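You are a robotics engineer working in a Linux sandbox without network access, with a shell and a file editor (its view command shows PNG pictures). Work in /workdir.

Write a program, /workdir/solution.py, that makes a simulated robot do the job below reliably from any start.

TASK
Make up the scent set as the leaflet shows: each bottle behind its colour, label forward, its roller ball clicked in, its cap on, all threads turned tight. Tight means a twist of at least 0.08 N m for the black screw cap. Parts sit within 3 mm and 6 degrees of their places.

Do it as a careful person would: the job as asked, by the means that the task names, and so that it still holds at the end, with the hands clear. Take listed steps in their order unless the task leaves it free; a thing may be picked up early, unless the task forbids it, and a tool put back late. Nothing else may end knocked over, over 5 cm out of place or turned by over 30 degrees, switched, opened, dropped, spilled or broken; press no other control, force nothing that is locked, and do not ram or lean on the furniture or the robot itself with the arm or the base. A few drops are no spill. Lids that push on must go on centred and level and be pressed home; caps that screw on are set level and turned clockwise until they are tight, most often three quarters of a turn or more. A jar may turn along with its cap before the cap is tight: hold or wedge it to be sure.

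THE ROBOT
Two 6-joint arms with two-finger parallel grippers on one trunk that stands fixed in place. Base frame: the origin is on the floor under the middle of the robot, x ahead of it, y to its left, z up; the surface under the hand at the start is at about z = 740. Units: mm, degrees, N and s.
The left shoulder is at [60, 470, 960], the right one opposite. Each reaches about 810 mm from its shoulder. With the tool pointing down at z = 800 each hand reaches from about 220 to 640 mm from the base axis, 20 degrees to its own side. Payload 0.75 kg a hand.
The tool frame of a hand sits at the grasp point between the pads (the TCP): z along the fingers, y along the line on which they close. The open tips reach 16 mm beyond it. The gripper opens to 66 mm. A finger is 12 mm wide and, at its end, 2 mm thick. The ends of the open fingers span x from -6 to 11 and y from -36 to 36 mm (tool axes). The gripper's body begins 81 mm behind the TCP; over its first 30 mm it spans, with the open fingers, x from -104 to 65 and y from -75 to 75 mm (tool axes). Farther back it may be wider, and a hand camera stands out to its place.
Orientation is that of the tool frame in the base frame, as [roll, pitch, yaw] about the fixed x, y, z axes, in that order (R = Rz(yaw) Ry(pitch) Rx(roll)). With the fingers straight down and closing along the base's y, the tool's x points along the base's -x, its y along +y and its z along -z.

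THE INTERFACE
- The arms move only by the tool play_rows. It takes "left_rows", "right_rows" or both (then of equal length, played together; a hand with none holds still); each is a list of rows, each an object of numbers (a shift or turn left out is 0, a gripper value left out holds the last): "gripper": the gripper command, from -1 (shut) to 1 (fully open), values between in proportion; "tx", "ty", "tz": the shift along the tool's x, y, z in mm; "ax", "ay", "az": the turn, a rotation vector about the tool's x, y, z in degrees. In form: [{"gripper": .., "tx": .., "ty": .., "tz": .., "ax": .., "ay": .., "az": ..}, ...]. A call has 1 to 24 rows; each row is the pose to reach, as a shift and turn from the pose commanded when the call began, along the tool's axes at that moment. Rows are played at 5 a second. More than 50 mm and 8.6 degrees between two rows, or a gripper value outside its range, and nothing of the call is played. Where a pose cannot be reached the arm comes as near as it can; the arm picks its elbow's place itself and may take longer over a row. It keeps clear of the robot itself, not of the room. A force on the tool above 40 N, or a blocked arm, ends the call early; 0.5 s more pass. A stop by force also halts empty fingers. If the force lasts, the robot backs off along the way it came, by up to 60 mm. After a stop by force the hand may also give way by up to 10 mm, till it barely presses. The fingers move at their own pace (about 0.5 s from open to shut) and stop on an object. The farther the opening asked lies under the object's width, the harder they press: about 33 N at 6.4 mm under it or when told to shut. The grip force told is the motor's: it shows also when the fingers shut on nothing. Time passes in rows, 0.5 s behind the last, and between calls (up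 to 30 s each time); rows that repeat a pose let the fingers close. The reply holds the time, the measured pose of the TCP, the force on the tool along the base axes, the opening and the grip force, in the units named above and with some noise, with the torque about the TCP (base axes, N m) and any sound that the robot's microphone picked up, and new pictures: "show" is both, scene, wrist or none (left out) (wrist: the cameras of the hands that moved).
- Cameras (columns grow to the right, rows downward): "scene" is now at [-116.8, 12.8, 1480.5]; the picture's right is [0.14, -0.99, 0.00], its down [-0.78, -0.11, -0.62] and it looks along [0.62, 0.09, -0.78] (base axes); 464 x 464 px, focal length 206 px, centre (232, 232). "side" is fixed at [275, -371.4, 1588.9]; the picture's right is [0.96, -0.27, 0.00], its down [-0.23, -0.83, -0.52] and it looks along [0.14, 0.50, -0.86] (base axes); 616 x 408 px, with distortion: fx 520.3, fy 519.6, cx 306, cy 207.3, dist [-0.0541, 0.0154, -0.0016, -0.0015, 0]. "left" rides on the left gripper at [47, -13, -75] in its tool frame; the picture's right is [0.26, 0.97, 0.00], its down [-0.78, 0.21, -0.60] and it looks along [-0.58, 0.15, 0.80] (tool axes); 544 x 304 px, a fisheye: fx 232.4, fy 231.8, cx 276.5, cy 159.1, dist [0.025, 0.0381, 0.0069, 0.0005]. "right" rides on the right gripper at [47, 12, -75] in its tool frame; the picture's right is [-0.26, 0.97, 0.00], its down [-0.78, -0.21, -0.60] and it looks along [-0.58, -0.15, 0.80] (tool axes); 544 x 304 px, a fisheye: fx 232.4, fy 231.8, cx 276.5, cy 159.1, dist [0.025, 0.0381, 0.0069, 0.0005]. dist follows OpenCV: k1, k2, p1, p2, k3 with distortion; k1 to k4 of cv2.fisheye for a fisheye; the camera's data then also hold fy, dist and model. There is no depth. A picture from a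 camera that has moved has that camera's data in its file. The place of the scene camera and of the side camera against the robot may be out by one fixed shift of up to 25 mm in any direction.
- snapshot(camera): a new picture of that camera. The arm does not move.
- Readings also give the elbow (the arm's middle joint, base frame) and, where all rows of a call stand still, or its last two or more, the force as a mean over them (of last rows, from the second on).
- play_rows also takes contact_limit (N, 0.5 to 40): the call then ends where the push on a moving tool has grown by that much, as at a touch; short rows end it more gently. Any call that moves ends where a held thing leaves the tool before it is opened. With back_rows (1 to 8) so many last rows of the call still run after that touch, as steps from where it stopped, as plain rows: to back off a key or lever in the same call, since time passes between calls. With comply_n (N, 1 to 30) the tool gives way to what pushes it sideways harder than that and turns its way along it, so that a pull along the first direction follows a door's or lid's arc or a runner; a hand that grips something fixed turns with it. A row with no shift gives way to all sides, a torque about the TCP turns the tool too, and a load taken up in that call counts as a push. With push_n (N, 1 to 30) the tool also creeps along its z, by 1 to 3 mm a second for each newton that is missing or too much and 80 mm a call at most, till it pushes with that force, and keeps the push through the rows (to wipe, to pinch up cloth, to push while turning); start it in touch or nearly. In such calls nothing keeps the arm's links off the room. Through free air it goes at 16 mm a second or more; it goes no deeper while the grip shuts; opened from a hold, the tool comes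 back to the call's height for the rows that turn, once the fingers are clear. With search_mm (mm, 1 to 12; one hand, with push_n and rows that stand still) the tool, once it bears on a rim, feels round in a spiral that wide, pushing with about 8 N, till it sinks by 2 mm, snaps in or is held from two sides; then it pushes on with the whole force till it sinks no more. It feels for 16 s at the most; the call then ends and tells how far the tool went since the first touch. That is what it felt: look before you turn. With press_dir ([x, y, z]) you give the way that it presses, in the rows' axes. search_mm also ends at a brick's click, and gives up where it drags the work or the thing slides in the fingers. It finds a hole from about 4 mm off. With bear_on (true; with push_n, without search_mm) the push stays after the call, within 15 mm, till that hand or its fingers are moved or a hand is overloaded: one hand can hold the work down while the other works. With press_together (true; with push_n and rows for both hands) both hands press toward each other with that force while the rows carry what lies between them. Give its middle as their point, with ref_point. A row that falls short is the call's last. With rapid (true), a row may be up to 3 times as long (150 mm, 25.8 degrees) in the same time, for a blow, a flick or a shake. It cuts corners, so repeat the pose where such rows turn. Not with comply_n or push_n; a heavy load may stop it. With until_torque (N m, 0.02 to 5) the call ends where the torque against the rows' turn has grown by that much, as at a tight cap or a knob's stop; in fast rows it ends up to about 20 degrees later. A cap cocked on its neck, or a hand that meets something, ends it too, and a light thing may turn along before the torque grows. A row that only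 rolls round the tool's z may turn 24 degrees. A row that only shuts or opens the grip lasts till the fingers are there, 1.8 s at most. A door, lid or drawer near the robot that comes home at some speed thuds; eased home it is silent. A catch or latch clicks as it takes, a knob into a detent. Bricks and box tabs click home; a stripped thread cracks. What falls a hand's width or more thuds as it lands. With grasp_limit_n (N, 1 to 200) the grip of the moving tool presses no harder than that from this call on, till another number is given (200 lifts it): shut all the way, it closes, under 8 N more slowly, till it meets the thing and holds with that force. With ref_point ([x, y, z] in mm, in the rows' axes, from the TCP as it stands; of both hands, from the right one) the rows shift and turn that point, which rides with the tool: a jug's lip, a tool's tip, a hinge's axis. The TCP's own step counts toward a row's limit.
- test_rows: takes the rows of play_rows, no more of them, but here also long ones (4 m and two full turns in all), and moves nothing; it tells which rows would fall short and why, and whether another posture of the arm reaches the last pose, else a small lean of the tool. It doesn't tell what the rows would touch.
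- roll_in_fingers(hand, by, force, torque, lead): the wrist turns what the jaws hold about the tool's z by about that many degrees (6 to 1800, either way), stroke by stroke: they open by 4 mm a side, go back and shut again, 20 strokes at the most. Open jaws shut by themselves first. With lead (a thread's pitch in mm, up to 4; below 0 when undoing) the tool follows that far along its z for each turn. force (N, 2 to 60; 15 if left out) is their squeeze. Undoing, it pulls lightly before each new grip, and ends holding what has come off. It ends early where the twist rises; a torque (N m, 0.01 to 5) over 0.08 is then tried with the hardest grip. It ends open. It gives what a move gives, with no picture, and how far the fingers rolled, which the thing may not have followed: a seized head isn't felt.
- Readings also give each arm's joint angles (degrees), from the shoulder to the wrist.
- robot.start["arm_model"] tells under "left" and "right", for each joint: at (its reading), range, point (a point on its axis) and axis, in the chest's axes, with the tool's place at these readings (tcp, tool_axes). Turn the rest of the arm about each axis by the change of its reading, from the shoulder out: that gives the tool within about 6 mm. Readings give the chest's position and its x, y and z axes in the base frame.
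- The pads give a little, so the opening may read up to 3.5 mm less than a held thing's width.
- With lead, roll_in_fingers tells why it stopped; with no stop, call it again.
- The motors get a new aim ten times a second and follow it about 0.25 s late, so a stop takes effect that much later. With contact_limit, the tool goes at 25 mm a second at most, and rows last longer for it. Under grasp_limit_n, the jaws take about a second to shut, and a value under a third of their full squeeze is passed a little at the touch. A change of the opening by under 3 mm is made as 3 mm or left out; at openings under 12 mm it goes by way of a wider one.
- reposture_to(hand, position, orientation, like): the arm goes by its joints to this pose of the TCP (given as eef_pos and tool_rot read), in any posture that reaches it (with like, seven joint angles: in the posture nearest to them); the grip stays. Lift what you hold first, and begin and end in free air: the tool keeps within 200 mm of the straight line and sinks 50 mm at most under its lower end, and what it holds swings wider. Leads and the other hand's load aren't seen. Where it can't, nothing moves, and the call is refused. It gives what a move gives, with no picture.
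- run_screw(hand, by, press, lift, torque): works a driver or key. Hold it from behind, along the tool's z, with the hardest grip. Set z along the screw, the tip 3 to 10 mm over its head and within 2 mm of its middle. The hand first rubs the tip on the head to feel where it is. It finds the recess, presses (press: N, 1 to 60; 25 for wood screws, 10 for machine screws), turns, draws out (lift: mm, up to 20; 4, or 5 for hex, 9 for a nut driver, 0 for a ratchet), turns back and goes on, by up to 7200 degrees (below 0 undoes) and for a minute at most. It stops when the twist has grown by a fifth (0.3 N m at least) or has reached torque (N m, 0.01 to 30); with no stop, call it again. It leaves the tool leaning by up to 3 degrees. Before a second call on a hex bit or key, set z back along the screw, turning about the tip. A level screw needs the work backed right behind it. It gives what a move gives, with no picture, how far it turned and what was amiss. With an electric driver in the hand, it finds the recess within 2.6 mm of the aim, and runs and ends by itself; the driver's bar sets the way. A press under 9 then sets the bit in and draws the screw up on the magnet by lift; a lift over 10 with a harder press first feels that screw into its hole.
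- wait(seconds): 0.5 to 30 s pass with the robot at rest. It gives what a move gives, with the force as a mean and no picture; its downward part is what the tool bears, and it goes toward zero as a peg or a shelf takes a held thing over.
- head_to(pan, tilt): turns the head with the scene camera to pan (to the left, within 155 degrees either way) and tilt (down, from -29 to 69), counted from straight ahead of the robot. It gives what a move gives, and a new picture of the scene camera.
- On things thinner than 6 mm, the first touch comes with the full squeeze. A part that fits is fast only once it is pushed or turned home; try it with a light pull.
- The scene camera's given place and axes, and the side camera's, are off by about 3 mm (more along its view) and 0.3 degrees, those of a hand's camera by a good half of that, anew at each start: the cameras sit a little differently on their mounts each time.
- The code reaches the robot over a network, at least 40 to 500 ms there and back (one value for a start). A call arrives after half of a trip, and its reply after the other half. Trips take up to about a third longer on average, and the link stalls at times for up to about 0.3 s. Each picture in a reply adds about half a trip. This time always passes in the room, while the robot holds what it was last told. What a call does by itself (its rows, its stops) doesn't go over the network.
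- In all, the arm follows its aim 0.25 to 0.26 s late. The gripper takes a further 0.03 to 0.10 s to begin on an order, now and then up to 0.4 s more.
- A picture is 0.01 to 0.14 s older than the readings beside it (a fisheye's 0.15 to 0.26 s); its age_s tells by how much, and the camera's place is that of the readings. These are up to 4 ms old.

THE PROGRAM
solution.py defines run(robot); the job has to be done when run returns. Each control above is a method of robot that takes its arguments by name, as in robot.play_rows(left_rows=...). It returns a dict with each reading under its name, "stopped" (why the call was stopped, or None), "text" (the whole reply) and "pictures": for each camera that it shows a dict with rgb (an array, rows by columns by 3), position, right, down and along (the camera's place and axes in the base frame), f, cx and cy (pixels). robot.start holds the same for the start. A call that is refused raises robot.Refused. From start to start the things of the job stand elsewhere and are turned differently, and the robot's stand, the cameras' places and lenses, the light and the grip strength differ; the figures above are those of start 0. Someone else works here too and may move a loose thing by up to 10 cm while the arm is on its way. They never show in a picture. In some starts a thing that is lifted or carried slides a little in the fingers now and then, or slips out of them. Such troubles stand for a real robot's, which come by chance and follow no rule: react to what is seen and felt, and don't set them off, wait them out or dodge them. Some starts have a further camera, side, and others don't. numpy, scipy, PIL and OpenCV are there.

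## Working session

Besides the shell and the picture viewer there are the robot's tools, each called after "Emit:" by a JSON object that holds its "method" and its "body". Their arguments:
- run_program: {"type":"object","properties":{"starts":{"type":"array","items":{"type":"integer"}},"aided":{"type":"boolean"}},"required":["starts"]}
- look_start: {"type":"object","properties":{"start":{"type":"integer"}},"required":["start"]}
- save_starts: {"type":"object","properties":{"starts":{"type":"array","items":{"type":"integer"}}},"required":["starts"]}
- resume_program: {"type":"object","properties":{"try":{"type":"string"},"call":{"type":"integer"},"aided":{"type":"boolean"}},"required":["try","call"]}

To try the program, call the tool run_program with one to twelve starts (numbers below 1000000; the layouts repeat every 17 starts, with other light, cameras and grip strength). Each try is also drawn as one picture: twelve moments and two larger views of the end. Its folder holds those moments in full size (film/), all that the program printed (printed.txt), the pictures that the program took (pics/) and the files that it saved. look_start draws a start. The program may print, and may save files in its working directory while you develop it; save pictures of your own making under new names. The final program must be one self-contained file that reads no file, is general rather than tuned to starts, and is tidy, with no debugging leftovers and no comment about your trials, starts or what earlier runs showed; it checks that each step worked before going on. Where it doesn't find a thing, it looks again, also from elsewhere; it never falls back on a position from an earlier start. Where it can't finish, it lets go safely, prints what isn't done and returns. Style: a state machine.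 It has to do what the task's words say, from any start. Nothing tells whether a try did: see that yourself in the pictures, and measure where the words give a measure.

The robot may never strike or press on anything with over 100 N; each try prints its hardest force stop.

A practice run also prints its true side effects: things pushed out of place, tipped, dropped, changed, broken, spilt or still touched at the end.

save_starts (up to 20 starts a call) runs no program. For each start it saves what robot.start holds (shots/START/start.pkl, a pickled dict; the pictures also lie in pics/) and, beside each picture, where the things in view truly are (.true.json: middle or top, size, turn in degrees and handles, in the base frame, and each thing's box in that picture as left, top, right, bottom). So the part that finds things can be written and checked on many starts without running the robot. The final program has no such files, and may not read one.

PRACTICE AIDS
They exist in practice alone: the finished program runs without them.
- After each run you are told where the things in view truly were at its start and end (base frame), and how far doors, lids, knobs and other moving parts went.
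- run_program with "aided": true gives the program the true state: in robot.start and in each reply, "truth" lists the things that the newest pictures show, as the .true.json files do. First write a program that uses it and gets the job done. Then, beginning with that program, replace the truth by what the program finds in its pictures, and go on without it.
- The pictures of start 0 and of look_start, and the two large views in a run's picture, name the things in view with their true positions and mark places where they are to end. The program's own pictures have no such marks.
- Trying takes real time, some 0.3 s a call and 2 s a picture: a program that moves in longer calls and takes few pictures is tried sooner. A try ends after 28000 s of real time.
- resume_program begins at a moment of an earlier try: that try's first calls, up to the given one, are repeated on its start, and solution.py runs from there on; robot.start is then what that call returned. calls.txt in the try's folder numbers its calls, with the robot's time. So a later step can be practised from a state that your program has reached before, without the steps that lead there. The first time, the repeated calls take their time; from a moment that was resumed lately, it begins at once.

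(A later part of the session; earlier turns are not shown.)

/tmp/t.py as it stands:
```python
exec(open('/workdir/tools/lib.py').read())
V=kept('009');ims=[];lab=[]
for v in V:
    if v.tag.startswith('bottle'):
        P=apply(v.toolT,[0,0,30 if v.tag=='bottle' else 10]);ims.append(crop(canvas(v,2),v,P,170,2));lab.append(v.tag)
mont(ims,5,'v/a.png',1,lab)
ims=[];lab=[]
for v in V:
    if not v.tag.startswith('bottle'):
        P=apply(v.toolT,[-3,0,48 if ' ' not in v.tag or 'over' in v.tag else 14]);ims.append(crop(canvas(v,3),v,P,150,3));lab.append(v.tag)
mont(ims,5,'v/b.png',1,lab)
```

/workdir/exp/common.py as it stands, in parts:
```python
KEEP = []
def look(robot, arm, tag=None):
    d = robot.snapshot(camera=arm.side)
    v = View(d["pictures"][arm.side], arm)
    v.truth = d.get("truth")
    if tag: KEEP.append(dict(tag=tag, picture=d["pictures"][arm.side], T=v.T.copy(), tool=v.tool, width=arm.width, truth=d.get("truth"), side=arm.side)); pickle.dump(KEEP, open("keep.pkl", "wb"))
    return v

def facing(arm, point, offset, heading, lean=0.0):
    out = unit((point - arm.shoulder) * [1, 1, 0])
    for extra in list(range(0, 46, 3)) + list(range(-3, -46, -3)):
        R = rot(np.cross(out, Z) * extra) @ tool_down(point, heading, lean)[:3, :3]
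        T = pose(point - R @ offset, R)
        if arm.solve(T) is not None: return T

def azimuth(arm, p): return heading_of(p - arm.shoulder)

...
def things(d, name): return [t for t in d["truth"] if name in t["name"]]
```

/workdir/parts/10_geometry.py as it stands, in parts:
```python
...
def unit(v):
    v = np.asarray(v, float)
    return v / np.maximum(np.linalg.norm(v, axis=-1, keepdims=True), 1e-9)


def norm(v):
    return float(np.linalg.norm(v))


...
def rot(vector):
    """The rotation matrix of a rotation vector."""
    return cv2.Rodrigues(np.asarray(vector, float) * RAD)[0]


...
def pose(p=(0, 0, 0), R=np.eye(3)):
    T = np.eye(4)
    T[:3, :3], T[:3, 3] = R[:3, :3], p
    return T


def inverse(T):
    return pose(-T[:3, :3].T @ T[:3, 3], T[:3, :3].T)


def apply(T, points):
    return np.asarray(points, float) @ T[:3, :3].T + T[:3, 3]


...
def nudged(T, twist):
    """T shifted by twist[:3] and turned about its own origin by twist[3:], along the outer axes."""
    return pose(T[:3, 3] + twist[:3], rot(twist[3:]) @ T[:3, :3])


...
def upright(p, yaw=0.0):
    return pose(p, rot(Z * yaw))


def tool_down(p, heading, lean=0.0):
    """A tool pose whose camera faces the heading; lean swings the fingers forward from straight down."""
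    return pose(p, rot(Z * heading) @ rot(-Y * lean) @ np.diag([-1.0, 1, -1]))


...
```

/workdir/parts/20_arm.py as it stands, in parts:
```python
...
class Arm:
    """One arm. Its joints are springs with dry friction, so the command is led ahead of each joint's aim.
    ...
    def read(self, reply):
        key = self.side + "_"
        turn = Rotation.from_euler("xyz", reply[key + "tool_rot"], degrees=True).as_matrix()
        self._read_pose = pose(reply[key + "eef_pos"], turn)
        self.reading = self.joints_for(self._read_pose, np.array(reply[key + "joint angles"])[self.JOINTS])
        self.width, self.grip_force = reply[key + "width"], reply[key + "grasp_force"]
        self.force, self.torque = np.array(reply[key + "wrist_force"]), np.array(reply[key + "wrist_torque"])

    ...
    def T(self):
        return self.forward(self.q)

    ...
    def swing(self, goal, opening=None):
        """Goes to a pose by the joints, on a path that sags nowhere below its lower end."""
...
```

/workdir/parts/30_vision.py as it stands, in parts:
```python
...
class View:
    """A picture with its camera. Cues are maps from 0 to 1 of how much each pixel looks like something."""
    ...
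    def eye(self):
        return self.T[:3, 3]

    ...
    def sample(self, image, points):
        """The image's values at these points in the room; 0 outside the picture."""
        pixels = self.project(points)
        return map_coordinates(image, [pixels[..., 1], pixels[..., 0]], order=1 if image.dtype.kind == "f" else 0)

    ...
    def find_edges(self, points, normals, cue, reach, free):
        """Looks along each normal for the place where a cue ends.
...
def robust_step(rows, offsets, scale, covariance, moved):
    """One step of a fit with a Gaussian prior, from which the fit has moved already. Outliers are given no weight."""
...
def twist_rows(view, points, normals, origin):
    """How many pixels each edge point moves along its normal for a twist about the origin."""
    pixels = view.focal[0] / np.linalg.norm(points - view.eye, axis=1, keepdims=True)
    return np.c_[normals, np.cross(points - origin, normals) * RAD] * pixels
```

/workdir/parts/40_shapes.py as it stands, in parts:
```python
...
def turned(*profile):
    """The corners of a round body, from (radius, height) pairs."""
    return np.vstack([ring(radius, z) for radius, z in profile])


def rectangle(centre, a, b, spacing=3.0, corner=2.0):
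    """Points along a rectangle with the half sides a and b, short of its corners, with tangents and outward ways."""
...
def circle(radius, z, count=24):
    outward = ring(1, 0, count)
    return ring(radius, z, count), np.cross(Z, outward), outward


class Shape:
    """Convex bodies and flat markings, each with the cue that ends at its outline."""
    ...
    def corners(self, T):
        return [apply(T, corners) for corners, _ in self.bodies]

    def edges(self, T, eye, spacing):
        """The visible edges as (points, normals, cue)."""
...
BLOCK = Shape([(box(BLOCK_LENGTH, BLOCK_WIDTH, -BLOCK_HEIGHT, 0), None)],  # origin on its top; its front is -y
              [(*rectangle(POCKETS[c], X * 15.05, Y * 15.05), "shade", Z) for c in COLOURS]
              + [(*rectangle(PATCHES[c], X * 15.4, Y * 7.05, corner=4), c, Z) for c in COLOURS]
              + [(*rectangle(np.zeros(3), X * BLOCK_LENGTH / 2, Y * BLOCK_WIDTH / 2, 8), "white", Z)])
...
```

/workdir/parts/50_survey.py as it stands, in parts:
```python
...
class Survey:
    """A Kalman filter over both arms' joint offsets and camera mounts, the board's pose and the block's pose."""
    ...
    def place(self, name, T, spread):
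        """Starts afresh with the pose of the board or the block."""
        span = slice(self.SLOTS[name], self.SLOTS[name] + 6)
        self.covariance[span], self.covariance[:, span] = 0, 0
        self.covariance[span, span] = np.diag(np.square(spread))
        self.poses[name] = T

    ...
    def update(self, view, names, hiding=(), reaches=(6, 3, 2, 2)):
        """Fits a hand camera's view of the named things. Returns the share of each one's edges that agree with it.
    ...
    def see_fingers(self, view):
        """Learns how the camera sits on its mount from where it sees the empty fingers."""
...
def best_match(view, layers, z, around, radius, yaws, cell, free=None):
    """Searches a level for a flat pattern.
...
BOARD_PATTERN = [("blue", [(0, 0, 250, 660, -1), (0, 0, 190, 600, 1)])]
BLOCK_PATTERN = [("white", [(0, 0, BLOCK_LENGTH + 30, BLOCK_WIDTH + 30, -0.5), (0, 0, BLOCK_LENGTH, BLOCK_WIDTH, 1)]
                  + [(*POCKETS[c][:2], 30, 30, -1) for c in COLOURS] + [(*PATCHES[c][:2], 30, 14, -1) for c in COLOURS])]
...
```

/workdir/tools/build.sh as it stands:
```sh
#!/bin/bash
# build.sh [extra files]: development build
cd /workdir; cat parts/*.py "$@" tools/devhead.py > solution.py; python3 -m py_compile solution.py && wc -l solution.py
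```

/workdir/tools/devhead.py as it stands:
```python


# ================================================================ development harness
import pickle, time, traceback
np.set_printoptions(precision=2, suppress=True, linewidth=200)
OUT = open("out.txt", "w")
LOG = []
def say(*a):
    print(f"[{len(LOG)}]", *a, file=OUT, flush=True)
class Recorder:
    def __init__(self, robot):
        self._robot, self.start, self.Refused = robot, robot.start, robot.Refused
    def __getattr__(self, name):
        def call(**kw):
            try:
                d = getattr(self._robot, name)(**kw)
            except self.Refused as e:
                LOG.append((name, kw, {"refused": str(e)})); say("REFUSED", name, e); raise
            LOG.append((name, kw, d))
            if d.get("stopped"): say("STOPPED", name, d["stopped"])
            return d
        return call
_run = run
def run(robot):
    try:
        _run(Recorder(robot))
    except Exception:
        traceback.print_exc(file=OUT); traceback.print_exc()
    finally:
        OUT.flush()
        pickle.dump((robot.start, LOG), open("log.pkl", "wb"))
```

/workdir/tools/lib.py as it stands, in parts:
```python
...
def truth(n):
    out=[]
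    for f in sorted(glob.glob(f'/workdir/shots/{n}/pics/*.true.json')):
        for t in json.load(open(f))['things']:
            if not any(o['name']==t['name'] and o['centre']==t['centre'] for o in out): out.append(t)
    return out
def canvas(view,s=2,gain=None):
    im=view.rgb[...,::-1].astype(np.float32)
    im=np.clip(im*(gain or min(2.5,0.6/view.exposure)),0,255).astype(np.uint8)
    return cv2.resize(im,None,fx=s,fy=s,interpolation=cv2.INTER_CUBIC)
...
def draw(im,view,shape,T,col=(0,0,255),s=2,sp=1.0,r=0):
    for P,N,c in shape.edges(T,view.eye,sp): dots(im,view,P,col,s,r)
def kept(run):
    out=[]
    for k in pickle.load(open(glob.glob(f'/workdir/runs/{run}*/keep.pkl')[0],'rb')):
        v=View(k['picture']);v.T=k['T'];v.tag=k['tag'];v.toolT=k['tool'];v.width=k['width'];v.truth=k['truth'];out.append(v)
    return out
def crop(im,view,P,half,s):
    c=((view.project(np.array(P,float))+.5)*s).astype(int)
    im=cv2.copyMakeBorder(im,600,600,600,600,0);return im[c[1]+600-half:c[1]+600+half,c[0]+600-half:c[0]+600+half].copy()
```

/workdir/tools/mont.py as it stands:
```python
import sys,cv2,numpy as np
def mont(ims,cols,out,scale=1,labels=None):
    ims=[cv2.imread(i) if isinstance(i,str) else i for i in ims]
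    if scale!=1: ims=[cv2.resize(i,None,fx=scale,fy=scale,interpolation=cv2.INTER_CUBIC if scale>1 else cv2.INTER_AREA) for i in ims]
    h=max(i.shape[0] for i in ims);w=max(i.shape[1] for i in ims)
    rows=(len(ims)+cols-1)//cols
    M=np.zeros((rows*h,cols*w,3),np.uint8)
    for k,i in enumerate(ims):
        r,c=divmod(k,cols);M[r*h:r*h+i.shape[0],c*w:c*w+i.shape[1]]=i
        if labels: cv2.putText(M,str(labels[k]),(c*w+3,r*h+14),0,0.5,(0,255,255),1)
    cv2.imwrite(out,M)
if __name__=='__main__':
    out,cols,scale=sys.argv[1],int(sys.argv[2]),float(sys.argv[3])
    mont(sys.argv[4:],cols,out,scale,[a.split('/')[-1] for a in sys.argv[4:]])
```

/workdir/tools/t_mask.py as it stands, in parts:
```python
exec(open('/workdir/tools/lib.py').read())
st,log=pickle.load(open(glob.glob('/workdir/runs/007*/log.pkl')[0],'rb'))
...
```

View /workdir/v/a.png

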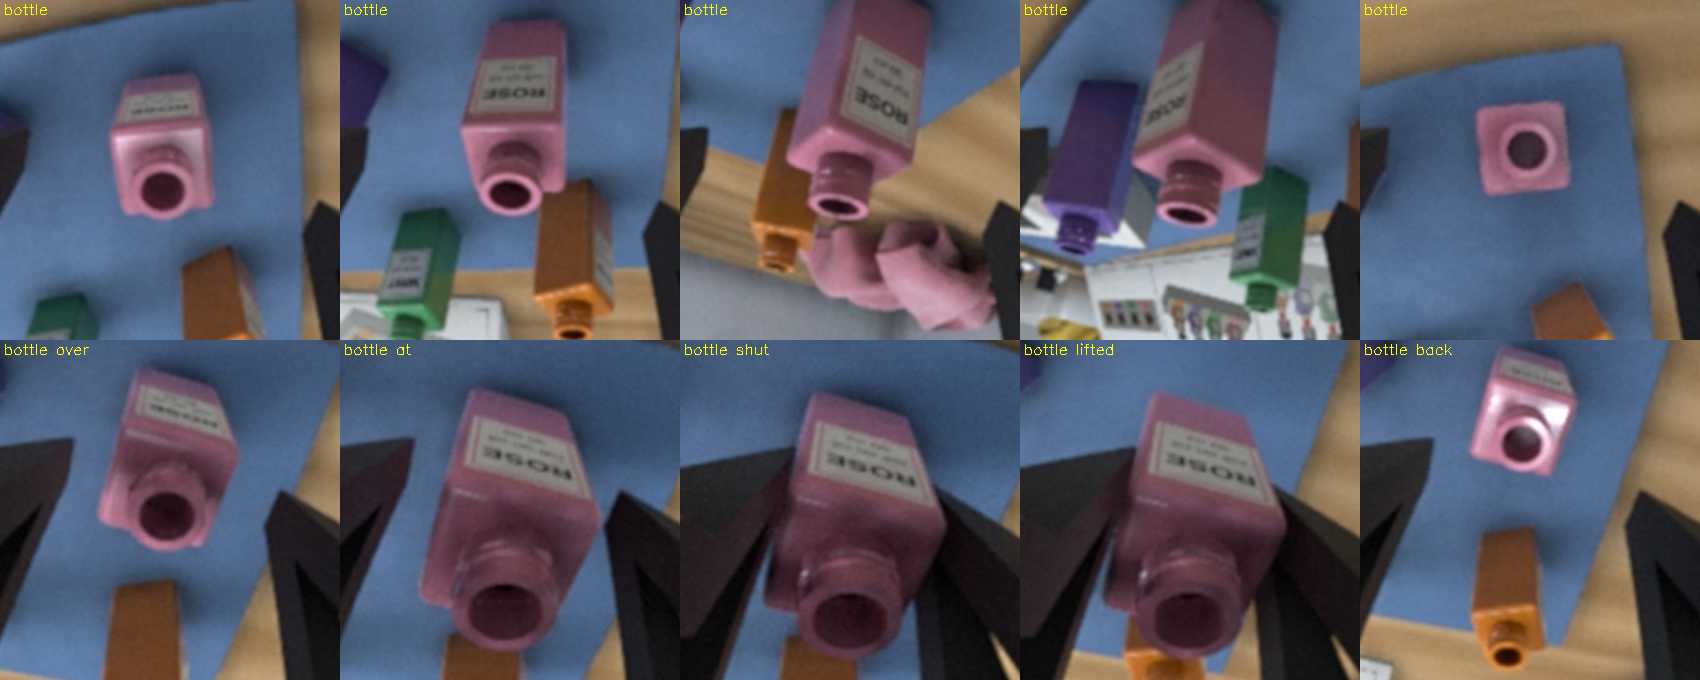

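View /workdir/v/b.png

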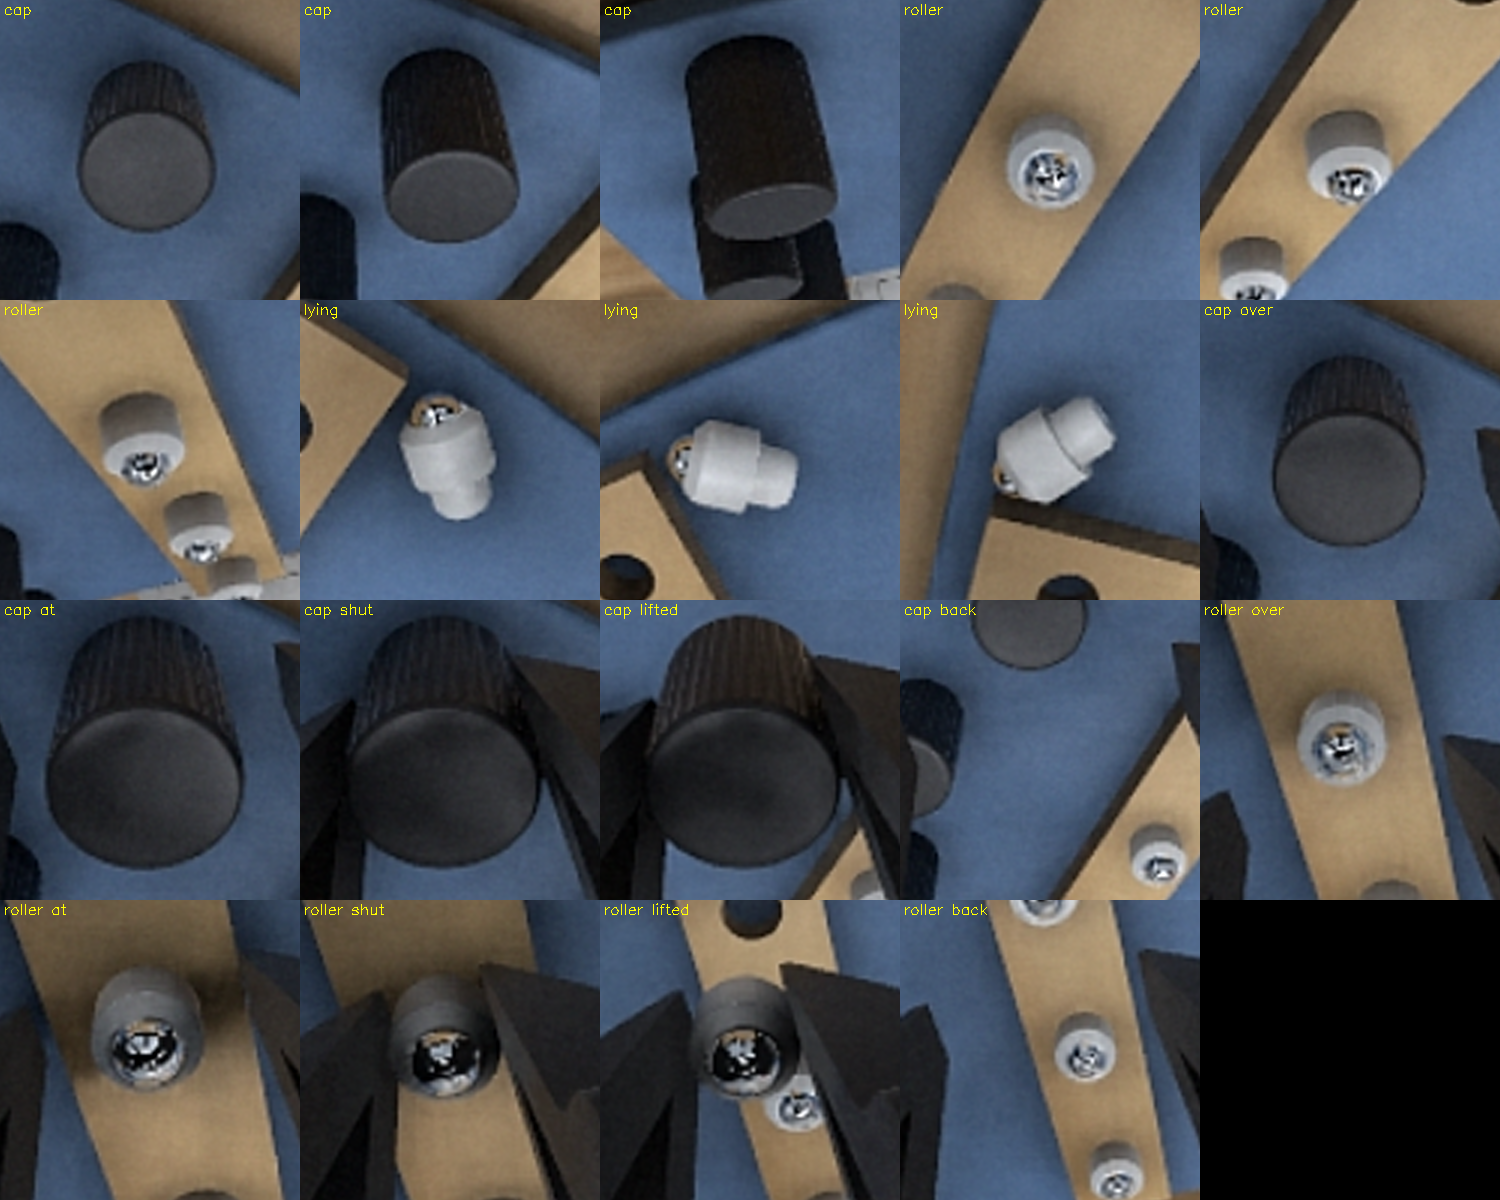

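```bash
cd /workdir; cat > tools/dimfit.py <<'EOF'
exec(open('/workdir/tools/lib.py').read())
V=kept('009')
def rbox(w,h,r):
    d=[unit(np.array(v,float)) for v in itertools.product((0,.5,1),repeat=3) if any(v)]
    return np.array([np.array([sx,sy,sz])*(np.array([w/2-r,w/2-r,h/2-r])+r*u)+[0,0,h/2] for sx in(-1,1) for sy in(-1,1) for sz in(-1,1) for u in d])
def bottle(p):
    w,h,r,rn,H,rb,lw,l0,l1=p
    return Shape([(rbox(w,h,r),'pink'),(turned((rn,h),(rn,H-.5),(rn-.5,H)),'pink')],[(*circle(rb,H),'shade',Z),(*rectangle(np.array([0,-w/2,(l0+l1)/2]),X*lw/2,Z*(l1-l0)/2),'white',-Y)])
def cap(p):
    r,h,c=p
    return Shape([(turned((r,0),(r,h-c),(r-c,h)),'black')])
def roller(p):
    rp,hp,rc,hc,rt,ht,H,ch=p
    ball=[(5*np.sin(a),H-5+5*np.cos(a)) for a in(.01,.3,.6,.9)]
    return Shape([(turned((rp-ch,0),(rp,ch),(rp,hp)),'white'),(turned((rc,hp),(rc,hc),(rt,ht)),'white'),(turned(*ball),None)])
def fit(make,p,sig,T,views,tsig,name,half=150,s=3):
    p=np.array(p,float);p0=p.copy();T0=T;n=len(p);E=np.zeros((len(views),6));M=[v.T.copy() for v in views];tw=np.zeros(6)
    for reach in(12,8,5,3,2,2,2):
        A=[];b=[];T=nudged(T0,tw);sh=make(p);alt=[make(p+np.eye(n)[i]*.05) for i in range(n)]
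        for k,v in enumerate(views):
            v.T=nudged(M[k],E[k]);e0=sh.edges(T,v.eye,1.0);ea=[a.edges(T,v.eye,.25) for a in alt];ef=sh.edges(T,v.eye,.25)
            for j,(P,N,c) in enumerate(e0):
                off,vis,f=v.find_edges(P,N,c,reach,v.free);P,N,off=P[f],N[f],off[f]
                if not len(P):continue
                rows=np.zeros((len(P),n+6+6*len(views)));px=v.focal[0]/np.linalg.norm(P-v.eye,axis=1)
                def sup(e):
                    Q,Nq=e[j][:2];i=np.argmin(np.linalg.norm(unit(Q-v.eye)[None]-unit(P-v.eye)[:,None],axis=2),1)
                    return np.sum((Q[i]-P)*Nq[i],1)
                for i in range(n): rows[:,i]=np.clip((sup(ea[i])-sup(ef))/.05,-1.5,1.5)*px
                rows[:,n:n+6]=twist_rows(v,P,N,T[:3,3]);rows[:,n+6+6*k:n+12+6*k]=-twist_rows(v,P,N,v.eye)
                A.append(rows);b.append(off)
        A=np.vstack(A);b=np.concatenate(b)
        st,cov=robust_step(A,b,reach/5,np.diag(np.r_[sig,tsig,np.tile([.5,.5,.3,.2,.2,.2],len(views))]**2),np.r_[p-p0,tw,E.ravel()])
        p+=st[:n];tw+=st[n:n+6];E+=st[n+6:].reshape(-1,6)
    print(name,p,np.sqrt(np.diag(cov))[:n],tw,np.median(abs(b-A@st)));print(E[:,:3].T)
    ims=[]
    for v in views:
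        im=canvas(v,s);draw(im,v,sh,T,(0,255,0),s,.5);ims.append(crop(im,v,np.vstack(sh.corners(T)).mean(0),half,s))
    return ims
g=np.array([-4.9,-.2,0])
ims=fit(bottle,[28,62,2,8.5,75,5.5,24,18,45],[1,3,1,1,1,1,2,4,4],upright(g+[418,311,753],-93),[v for v in V if v.tag in('bottle','bottle over','bottle at')],[3,3,1,.01,.01,3],'bottle',150,2)
ims+=fit(cap,[12.5,33,.7],[1,1,1],upright(g+[396,-178,753]),[v for v in V if v.tag in('cap','cap over','cap at')],[3,3,1,.01,.01,.01],'cap')[:3]
for v in V:
    if v.tag=='lying':print([t for t in v.truth if 'roller' in t['name']][0])
R=rot(Z*50)@rot(Y*90)
ims+=fit(roller,[5.6,8,8,17,5.3,21,24,.7],[1,2,1,2,1,2,.01,.5],pose(g+[394,-83,761]-R[:,2]*12,R),[v for v in V if v.tag=='lying'],[3,3,1,5,5,10],'roller',150,5)
ims+=fit(roller,[5.6,8,8,17,5.3,21,24,.7],[.01,.01,1,2,1,2,.01,.5],upright(g+[450,-113,756]),[v for v in V if v.tag=='roller'],[3,3,1,.01,.01,.01],'roller',150,5)[1:]
mont(ims,5,'v/a.png')
EOF
python3 tools/dimfit.py
```

```text
bottle [27.94 61.83  2.91  8.49 74.72  5.87 23.57 28.06 45.26] [0.1  0.21 0.15 0.07 0.21 0.05 0.27 0.26 0.27] [ 0.82 -0.64  0.78 -0.   -0.   -1.66] 0.21391566338133156
[[-0.23 -0.09 -0.43 -0.06 -0.29  0.61  0.47]
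 [ 0.12  0.01  0.36  0.27 -0.28 -0.38 -0.08]
 [-0.03 -0.13 -0.23 -0.04 -0.08  0.24  0.21]]
cap [12.95 33.04  1.19] [0.08 0.37 0.4 ] [-0.02 -0.11 -0.15 -0.   -0.   -0.  ] 0.14463140967106086
[[ 0.12 -0.2   0.22 -0.21  0.08]
 [ 0.15  0.16 -0.16 -0.22  0.07]
 [ 0.17 -0.18  0.03  0.13 -0.13]]
{'name': 'roller ball', 'centre': [394.0, -83.0, 761.0], 'size': [16.0, 16.0, 24.0], 'yaw': 141.0, 'tilt': 90, 'foot_top_z': [751.0, 771.0]}
{'name': 'roller ball', 'centre': [394.0, -83.0, 761.0], 'size': [16.0, 16.0, 24.0], 'yaw': 141.0, 'tilt': 90, 'foot_top_z': [751.0, 771.0]}
{'name': 'roller ball', 'centre': [394.0, -83.0, 761.0], 'size': [16.0, 16.0, 24.0], 'yaw': 141.0, 'tilt': 90, 'foot_top_z': [751.0, 771.0]}
roller [ 5.44  4.23  7.96 13.9   4.9  20.89 24.    1.11] [0.36 0.34 0.08 0.68 0.27 0.39 0.01 0.26] [0.44 1.01 0.27 1.53 0.13 0.43] 0.30678270350116277
[[ 0.19 -0.01 -0.19]
 [-0.23 -0.05  0.25]
 [ 0.    0.   -0.03]]
roller [ 5.6   8.    7.98 17.84  5.37 20.88 24.    0.7 ] [0.01 0.01 0.1  0.67 0.88 1.11 0.01 0.5 ] [-0.28 -0.89 -0.21 -0.   -0.    0.  ] 0.1496994242410682
[[ 0.13 -0.09 -0.03]
 [-0.02  0.16 -0.11]
 [ 0.02 -0.   -0.  ]]
```

View /workdir/v/a.png

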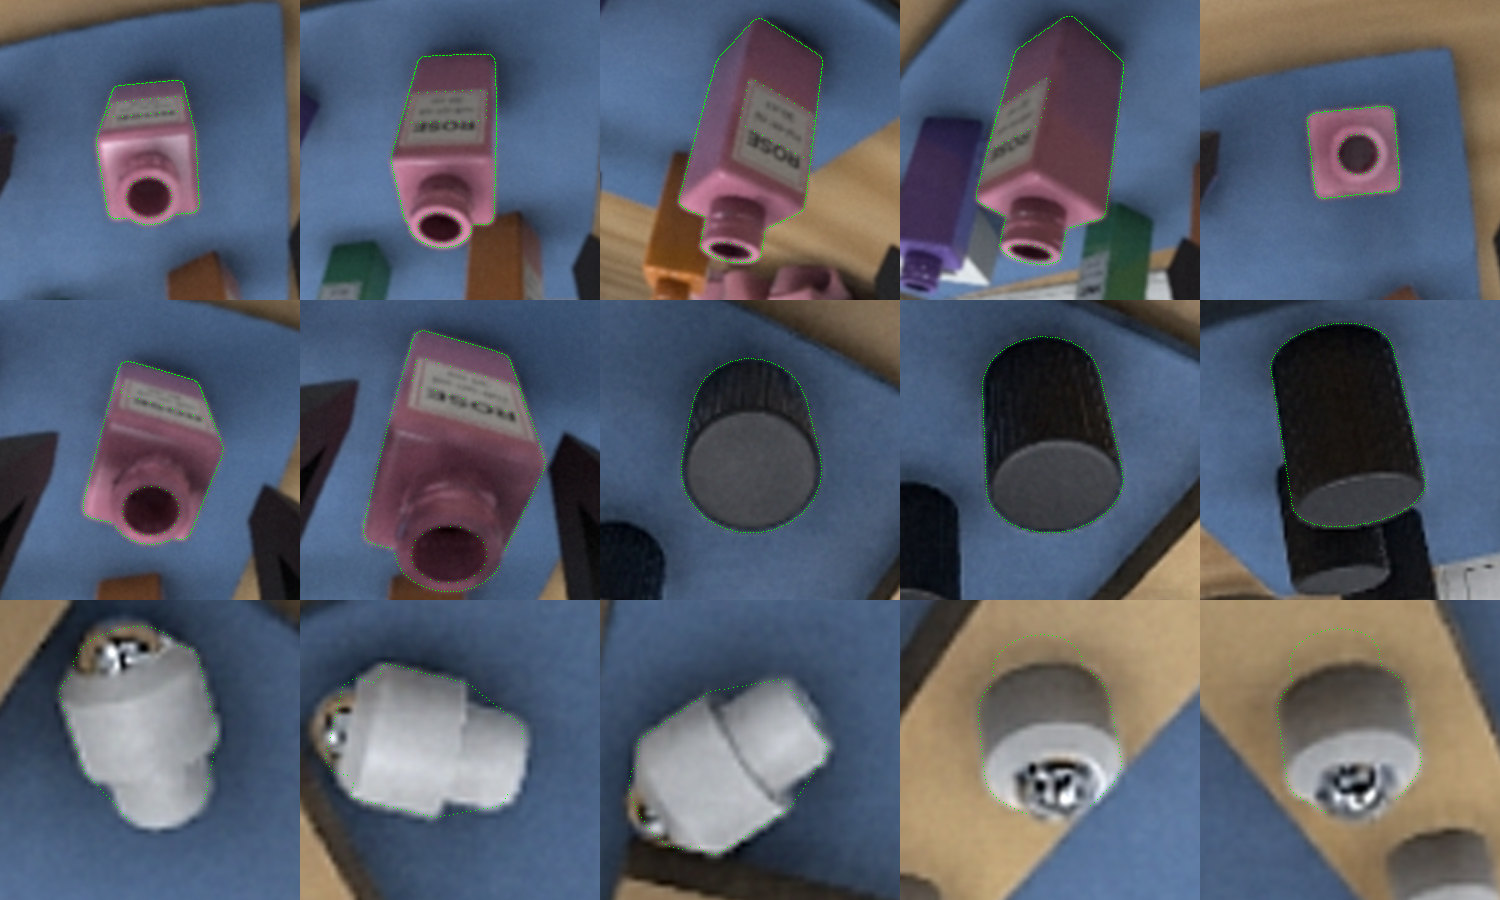

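```bash
cd /workdir; python3 - <<'EOF'
s=open('tools/dimfit.py').read()
s=s[:s.index('ims=fit(bottle')]+'''
ims=fit(bottle,[28,62,3,8.5,75,5.9,24,23,54],[.1,.1,.1,.1,.1,.1,2,4,4],upright(g+[418.8,310.4,753.7],-94.6),[v for v in V if v.tag in('bottle','bottle over','bottle at')],[3,3,1,.01,.01,3],'bottle',150,2)[1:3]
R=rot(Z*230)@rot(Y*90)
ims+=fit(roller,[5.6,8,8,17.8,5.3,21,24,.7],[1,1,1,1,1,.3,.01,.5],pose(g+[394,-83,761]-R[:,2]*12,R),[v for v in V if v.tag=='lying'],[3,3,1,5,5,10],'roller',150,5)
# rack, top-down
for v in [v for v in V if v.tag in('roller back','lying','cap back')][:5]:
    x,y=np.meshgrid(np.arange(-100,100,1/3),np.arange(-50,50,1/3));P=np.stack([x+473-4.9,y+66-180,0*x+764],-1)
    im=np.stack([v.sample(v.rgb[...,c].astype(np.float32),P) for c in(2,1,0)],-1).astype(np.uint8);im[::30,::3]=255;im[::3,::30]=255;ims+=[im[:,:300],im[:,300:]]
mont(ims[:5]+ims[5:9]+[ims[0]*0]+ims[-4:],5,'v/a.png')
for n in range(17):
    tr=truth(n);b=[t for t in tr if 'board' in t['name']][0];B=inverse(upright(b['centre'],b['yaw']+90))
    f=lambda k:np.array(sorted([apply(B,t['centre'])[:2].round().tolist() for t in tr if k in t['name']])).ravel()
    print(n,f('roller'),f('cap'),f('leaflet'),[(t['yaw']-b['yaw']) for t in tr if 'leaflet' in t['name']])
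'''
open('/tmp/t.py','w').write(s)
EOF
python3 /tmp/t.py
```

```text
bottle [28.   62.02  3.    8.49 74.96  5.89 23.48 28.3  56.61] [0.06 0.08 0.08 0.06 0.08 0.04 0.18 0.23 0.16] [ 0.02 -0.06 -0.12 -0.   -0.   -0.05] 0.20863455777469064
[[-0.21 -0.11 -0.48 -0.08 -0.3   0.65  0.52]
 [ 0.11  0.03  0.36  0.29 -0.29 -0.39 -0.11]
 [-0.04 -0.07 -0.23 -0.03 -0.07  0.22  0.22]]
roller [ 5.55  8.05  7.96 17.4   4.43 20.99 24.    1.03] [0.11 0.22 0.08 0.29 0.33 0.24 0.01 0.28] [-1.18 -0.79  0.27 -0.99  1.9  -0.09] 0.14776183034355506
[[ 0.18  0.05 -0.2 ]
 [-0.23 -0.02  0.26]
 [-0.   -0.   -0.02]]
0 [ -65. -180.  -21. -180.   23. -179.   67. -179.] [ -73. -246.  -23. -257.   27. -245.   77. -256.] [] []
1 [ -67. -180.  -22. -180.   22. -181.   66. -181.] [ -76. -245.  -26. -257.   24. -246.   74. -257.] [] []
2 [ -65. -180.  -21. -181.   23. -180.   67. -180.] [ -74. -246.  -24. -258.   26. -245.   76. -257.] [] []
3 [ -66. -180.  -22. -179.   22. -180.   66. -180.] [ -77. -244.  -26. -256.   23. -245.   74. -257.] [214. -26.] [-1.0]
4 [ -65. -180.  -21. -180.   23. -180.   67. -179.] [ -83. -247.  -20. -272.   27. -244.   77. -257.] [] []
5 [ -65. -181.  -21. -180.   23. -180.   67. -180.] [ -74. -246.  -24. -257.   26. -245.   76. -257.] [238.   8.] [-7.0]
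6 [ -66. -180.  -22. -181.   22. -180.   67. -180.] [ -76. -264.  -24. -276.   26. -245.   76. -257.] [230.  20.] [-5.0]
7 [ -66. -180.  -22. -179.   22. -180.   66. -179.] [ -76. -245.  -25. -256.   24. -245.   75. -257.] [] []
8 [ -65. -180.  -22. -180.   23. -179.   67. -179.] [ -73. -245.  -24. -257.   26. -244.   76. -256.] [209. -26.] [1.0]
9 [ -67. -180.  -23. -180.   21. -180.   66. -180.] [ -94. -247.  -26. -257.   25. -245.   74. -257.] [239. -20.] [3.0]
10 [ -68. -180.  -24. -180.   20. -180.   65. -181.] [ -77. -244.  -27. -257.   31. -257.   73. -258.] [] []
11 [ -68. -180.  -23. -180.   21. -181.   65. -181.] [ -77. -245.  -27. -257.   24. -246.   73. -258.] [234. -30.] [4.0]
12 [ -65. -180.  -21. -180.   23. -180.   67. -180.] [ -73. -245.  -23. -257.   27. -245.   76. -257.] [236. -20.] [7.0]
13 [ -66. -180.  -22. -180.   22. -180.   67. -180.] [ -74. -245.  -20. -265.   26. -245.   75. -257.] [] []
14 [ -79. -149.  -23. -179.   21. -180.   65. -180.] [ -77. -244.  -27. -256.   23. -245.   73. -257.] [225. -24.] [-5.0]
15 [ -64. -181.  -20. -181.   24. -181.   68. -180.] [ -73. -246.  -23. -257.   28. -245.   92. -276.] [224.  28.] [-1.0]
16 [ -67. -180.  -23. -180.   21. -181.   65. -181.] [ -77. -244.  -27. -258.   23. -246.   74. -258.] [] []
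```

View /workdir/v/a.png

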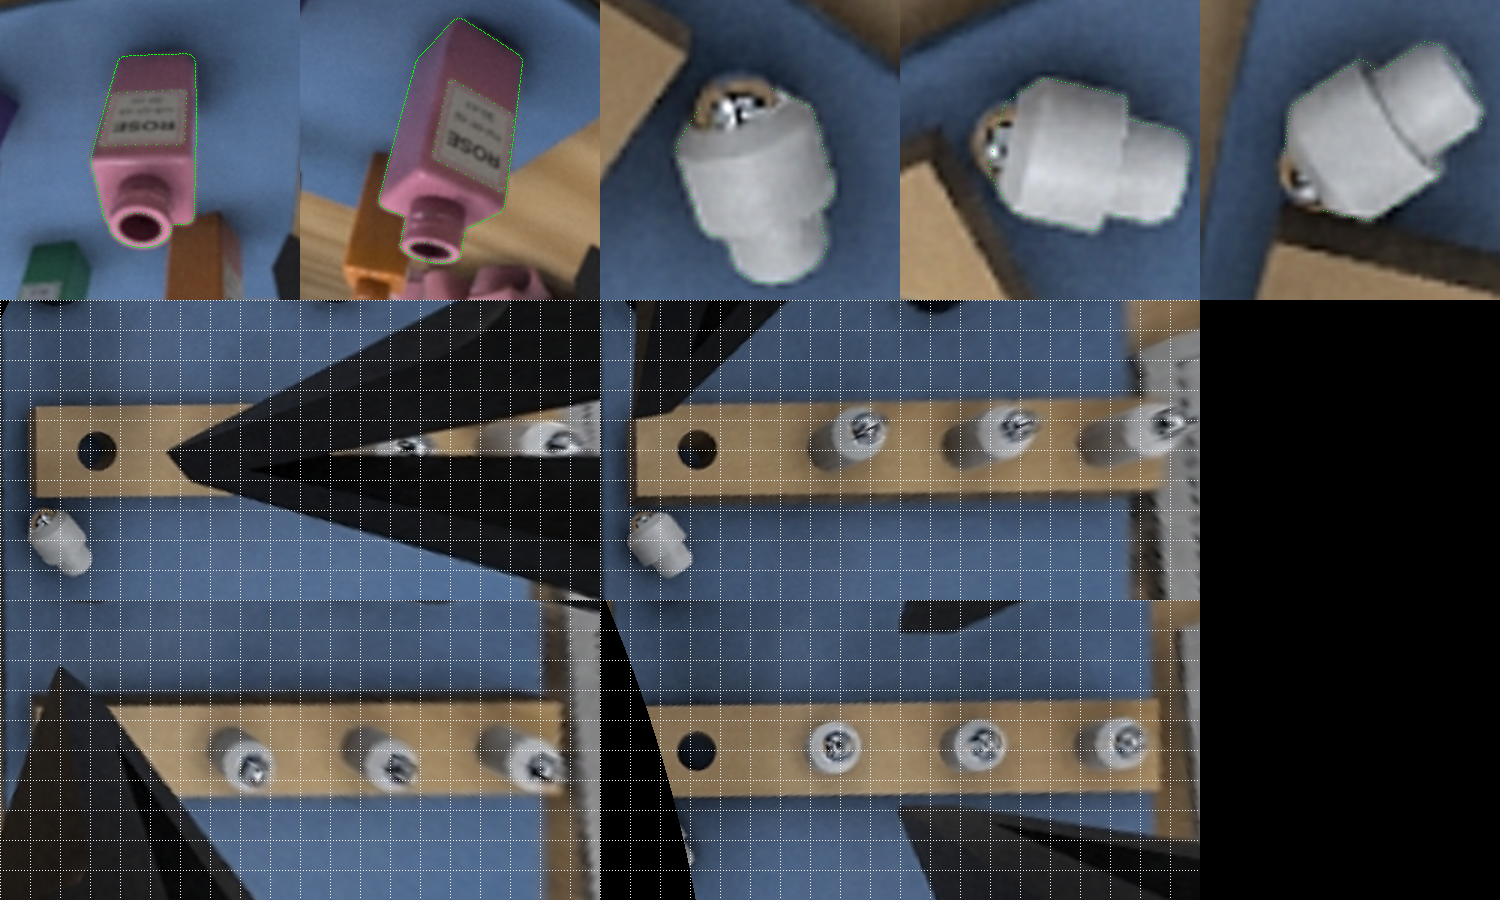

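```bash
cd /workdir; cat > exp/e6.py <<'EOF'
def run(robot):
    L, R = Arm(robot, "left"), Arm(robot, "right")
    S = Survey([L, R])
    for a in (L, R): S.see_fingers(View(robot.start["pictures"][a.side], a))
    for a in (L, R): a.swing(tool_down([330, 440 * a.sign, 990], 0))
    v = View(robot.snapshot(camera="scene")["pictures"]["scene"])
    B, sc = best_match(v, BOARD_PATTERN, 753, (480, 70), 200, np.arange(-30, 31, 2), 6)
    K, s2 = best_match(v, BLOCK_PATTERN, 787, (430, 70), 230, np.arange(0, 360, 5), 4)
    say(sc, s2)
    S.place("board", B, [15, 15, .3, .1, .1, 2]); S.place("block", K, [15, 15, 2, 3, 3, 4])
    for a in (L, R):
        for i, (h, d) in enumerate([(0, 150), (70 * a.sign, 100), (-70 * a.sign, 100)]):
            p = S.poses["block"][:3, 3]
            a.swing(facing(a, p, np.array([-10, 0, d]), azimuth(a, p) + h, 0))
            ag = S.update(look(robot, a, "block"), ["block", "board"], reaches=(24, 12, 6, 3, 2, 2) if i < 2 else (8, 4, 2, 2))
            say(ag, a.offsets, S.poses["block"][:3, 3])
        for h in (-80 * a.sign, 0, 80 * a.sign):
            p = apply(S.poses["board"], [0, 220 * a.sign, 15 + 10 * a.sign])
            a.swing(facing(a, p, np.array([-15, 0, 150]), h, 15))
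            ag = S.update(look(robot, a, "area"), ["board"], hiding=BLOCK.corners(S.poses["block"]), reaches=(8, 4, 2, 2))
            say(ag, a.offsets)
        if a is R:
            gauge = (S.poses["block"][:3, 3] - things(robot.start, "marble")[0]["centre"]) * [1, 1, 0]
            for t in [t for t in KEEP[-1]["truth"] + KEEP[-2]["truth"] if "cap" in t["name"] and t["tilt"] > 45][:1]:
                for h in (t["yaw"] + 90, t["yaw"] - 90):
                    T = facing(a, np.array(t["centre"]) + gauge, np.array([-30, 0, 62]), h, 10)
                    if T is not None: a.swing(T); look(robot, a, "lying")
        a.swing(tool_down([330, 440 * a.sign, 990], 0))
    pickle.dump((S.poses, [(a.offsets, a.eye) for a in (L, R)]), open("survey.pkl", "wb"))
EOF
tools/build.sh exp/common.py exp/e6.py
```

```text
845 solution.py
```

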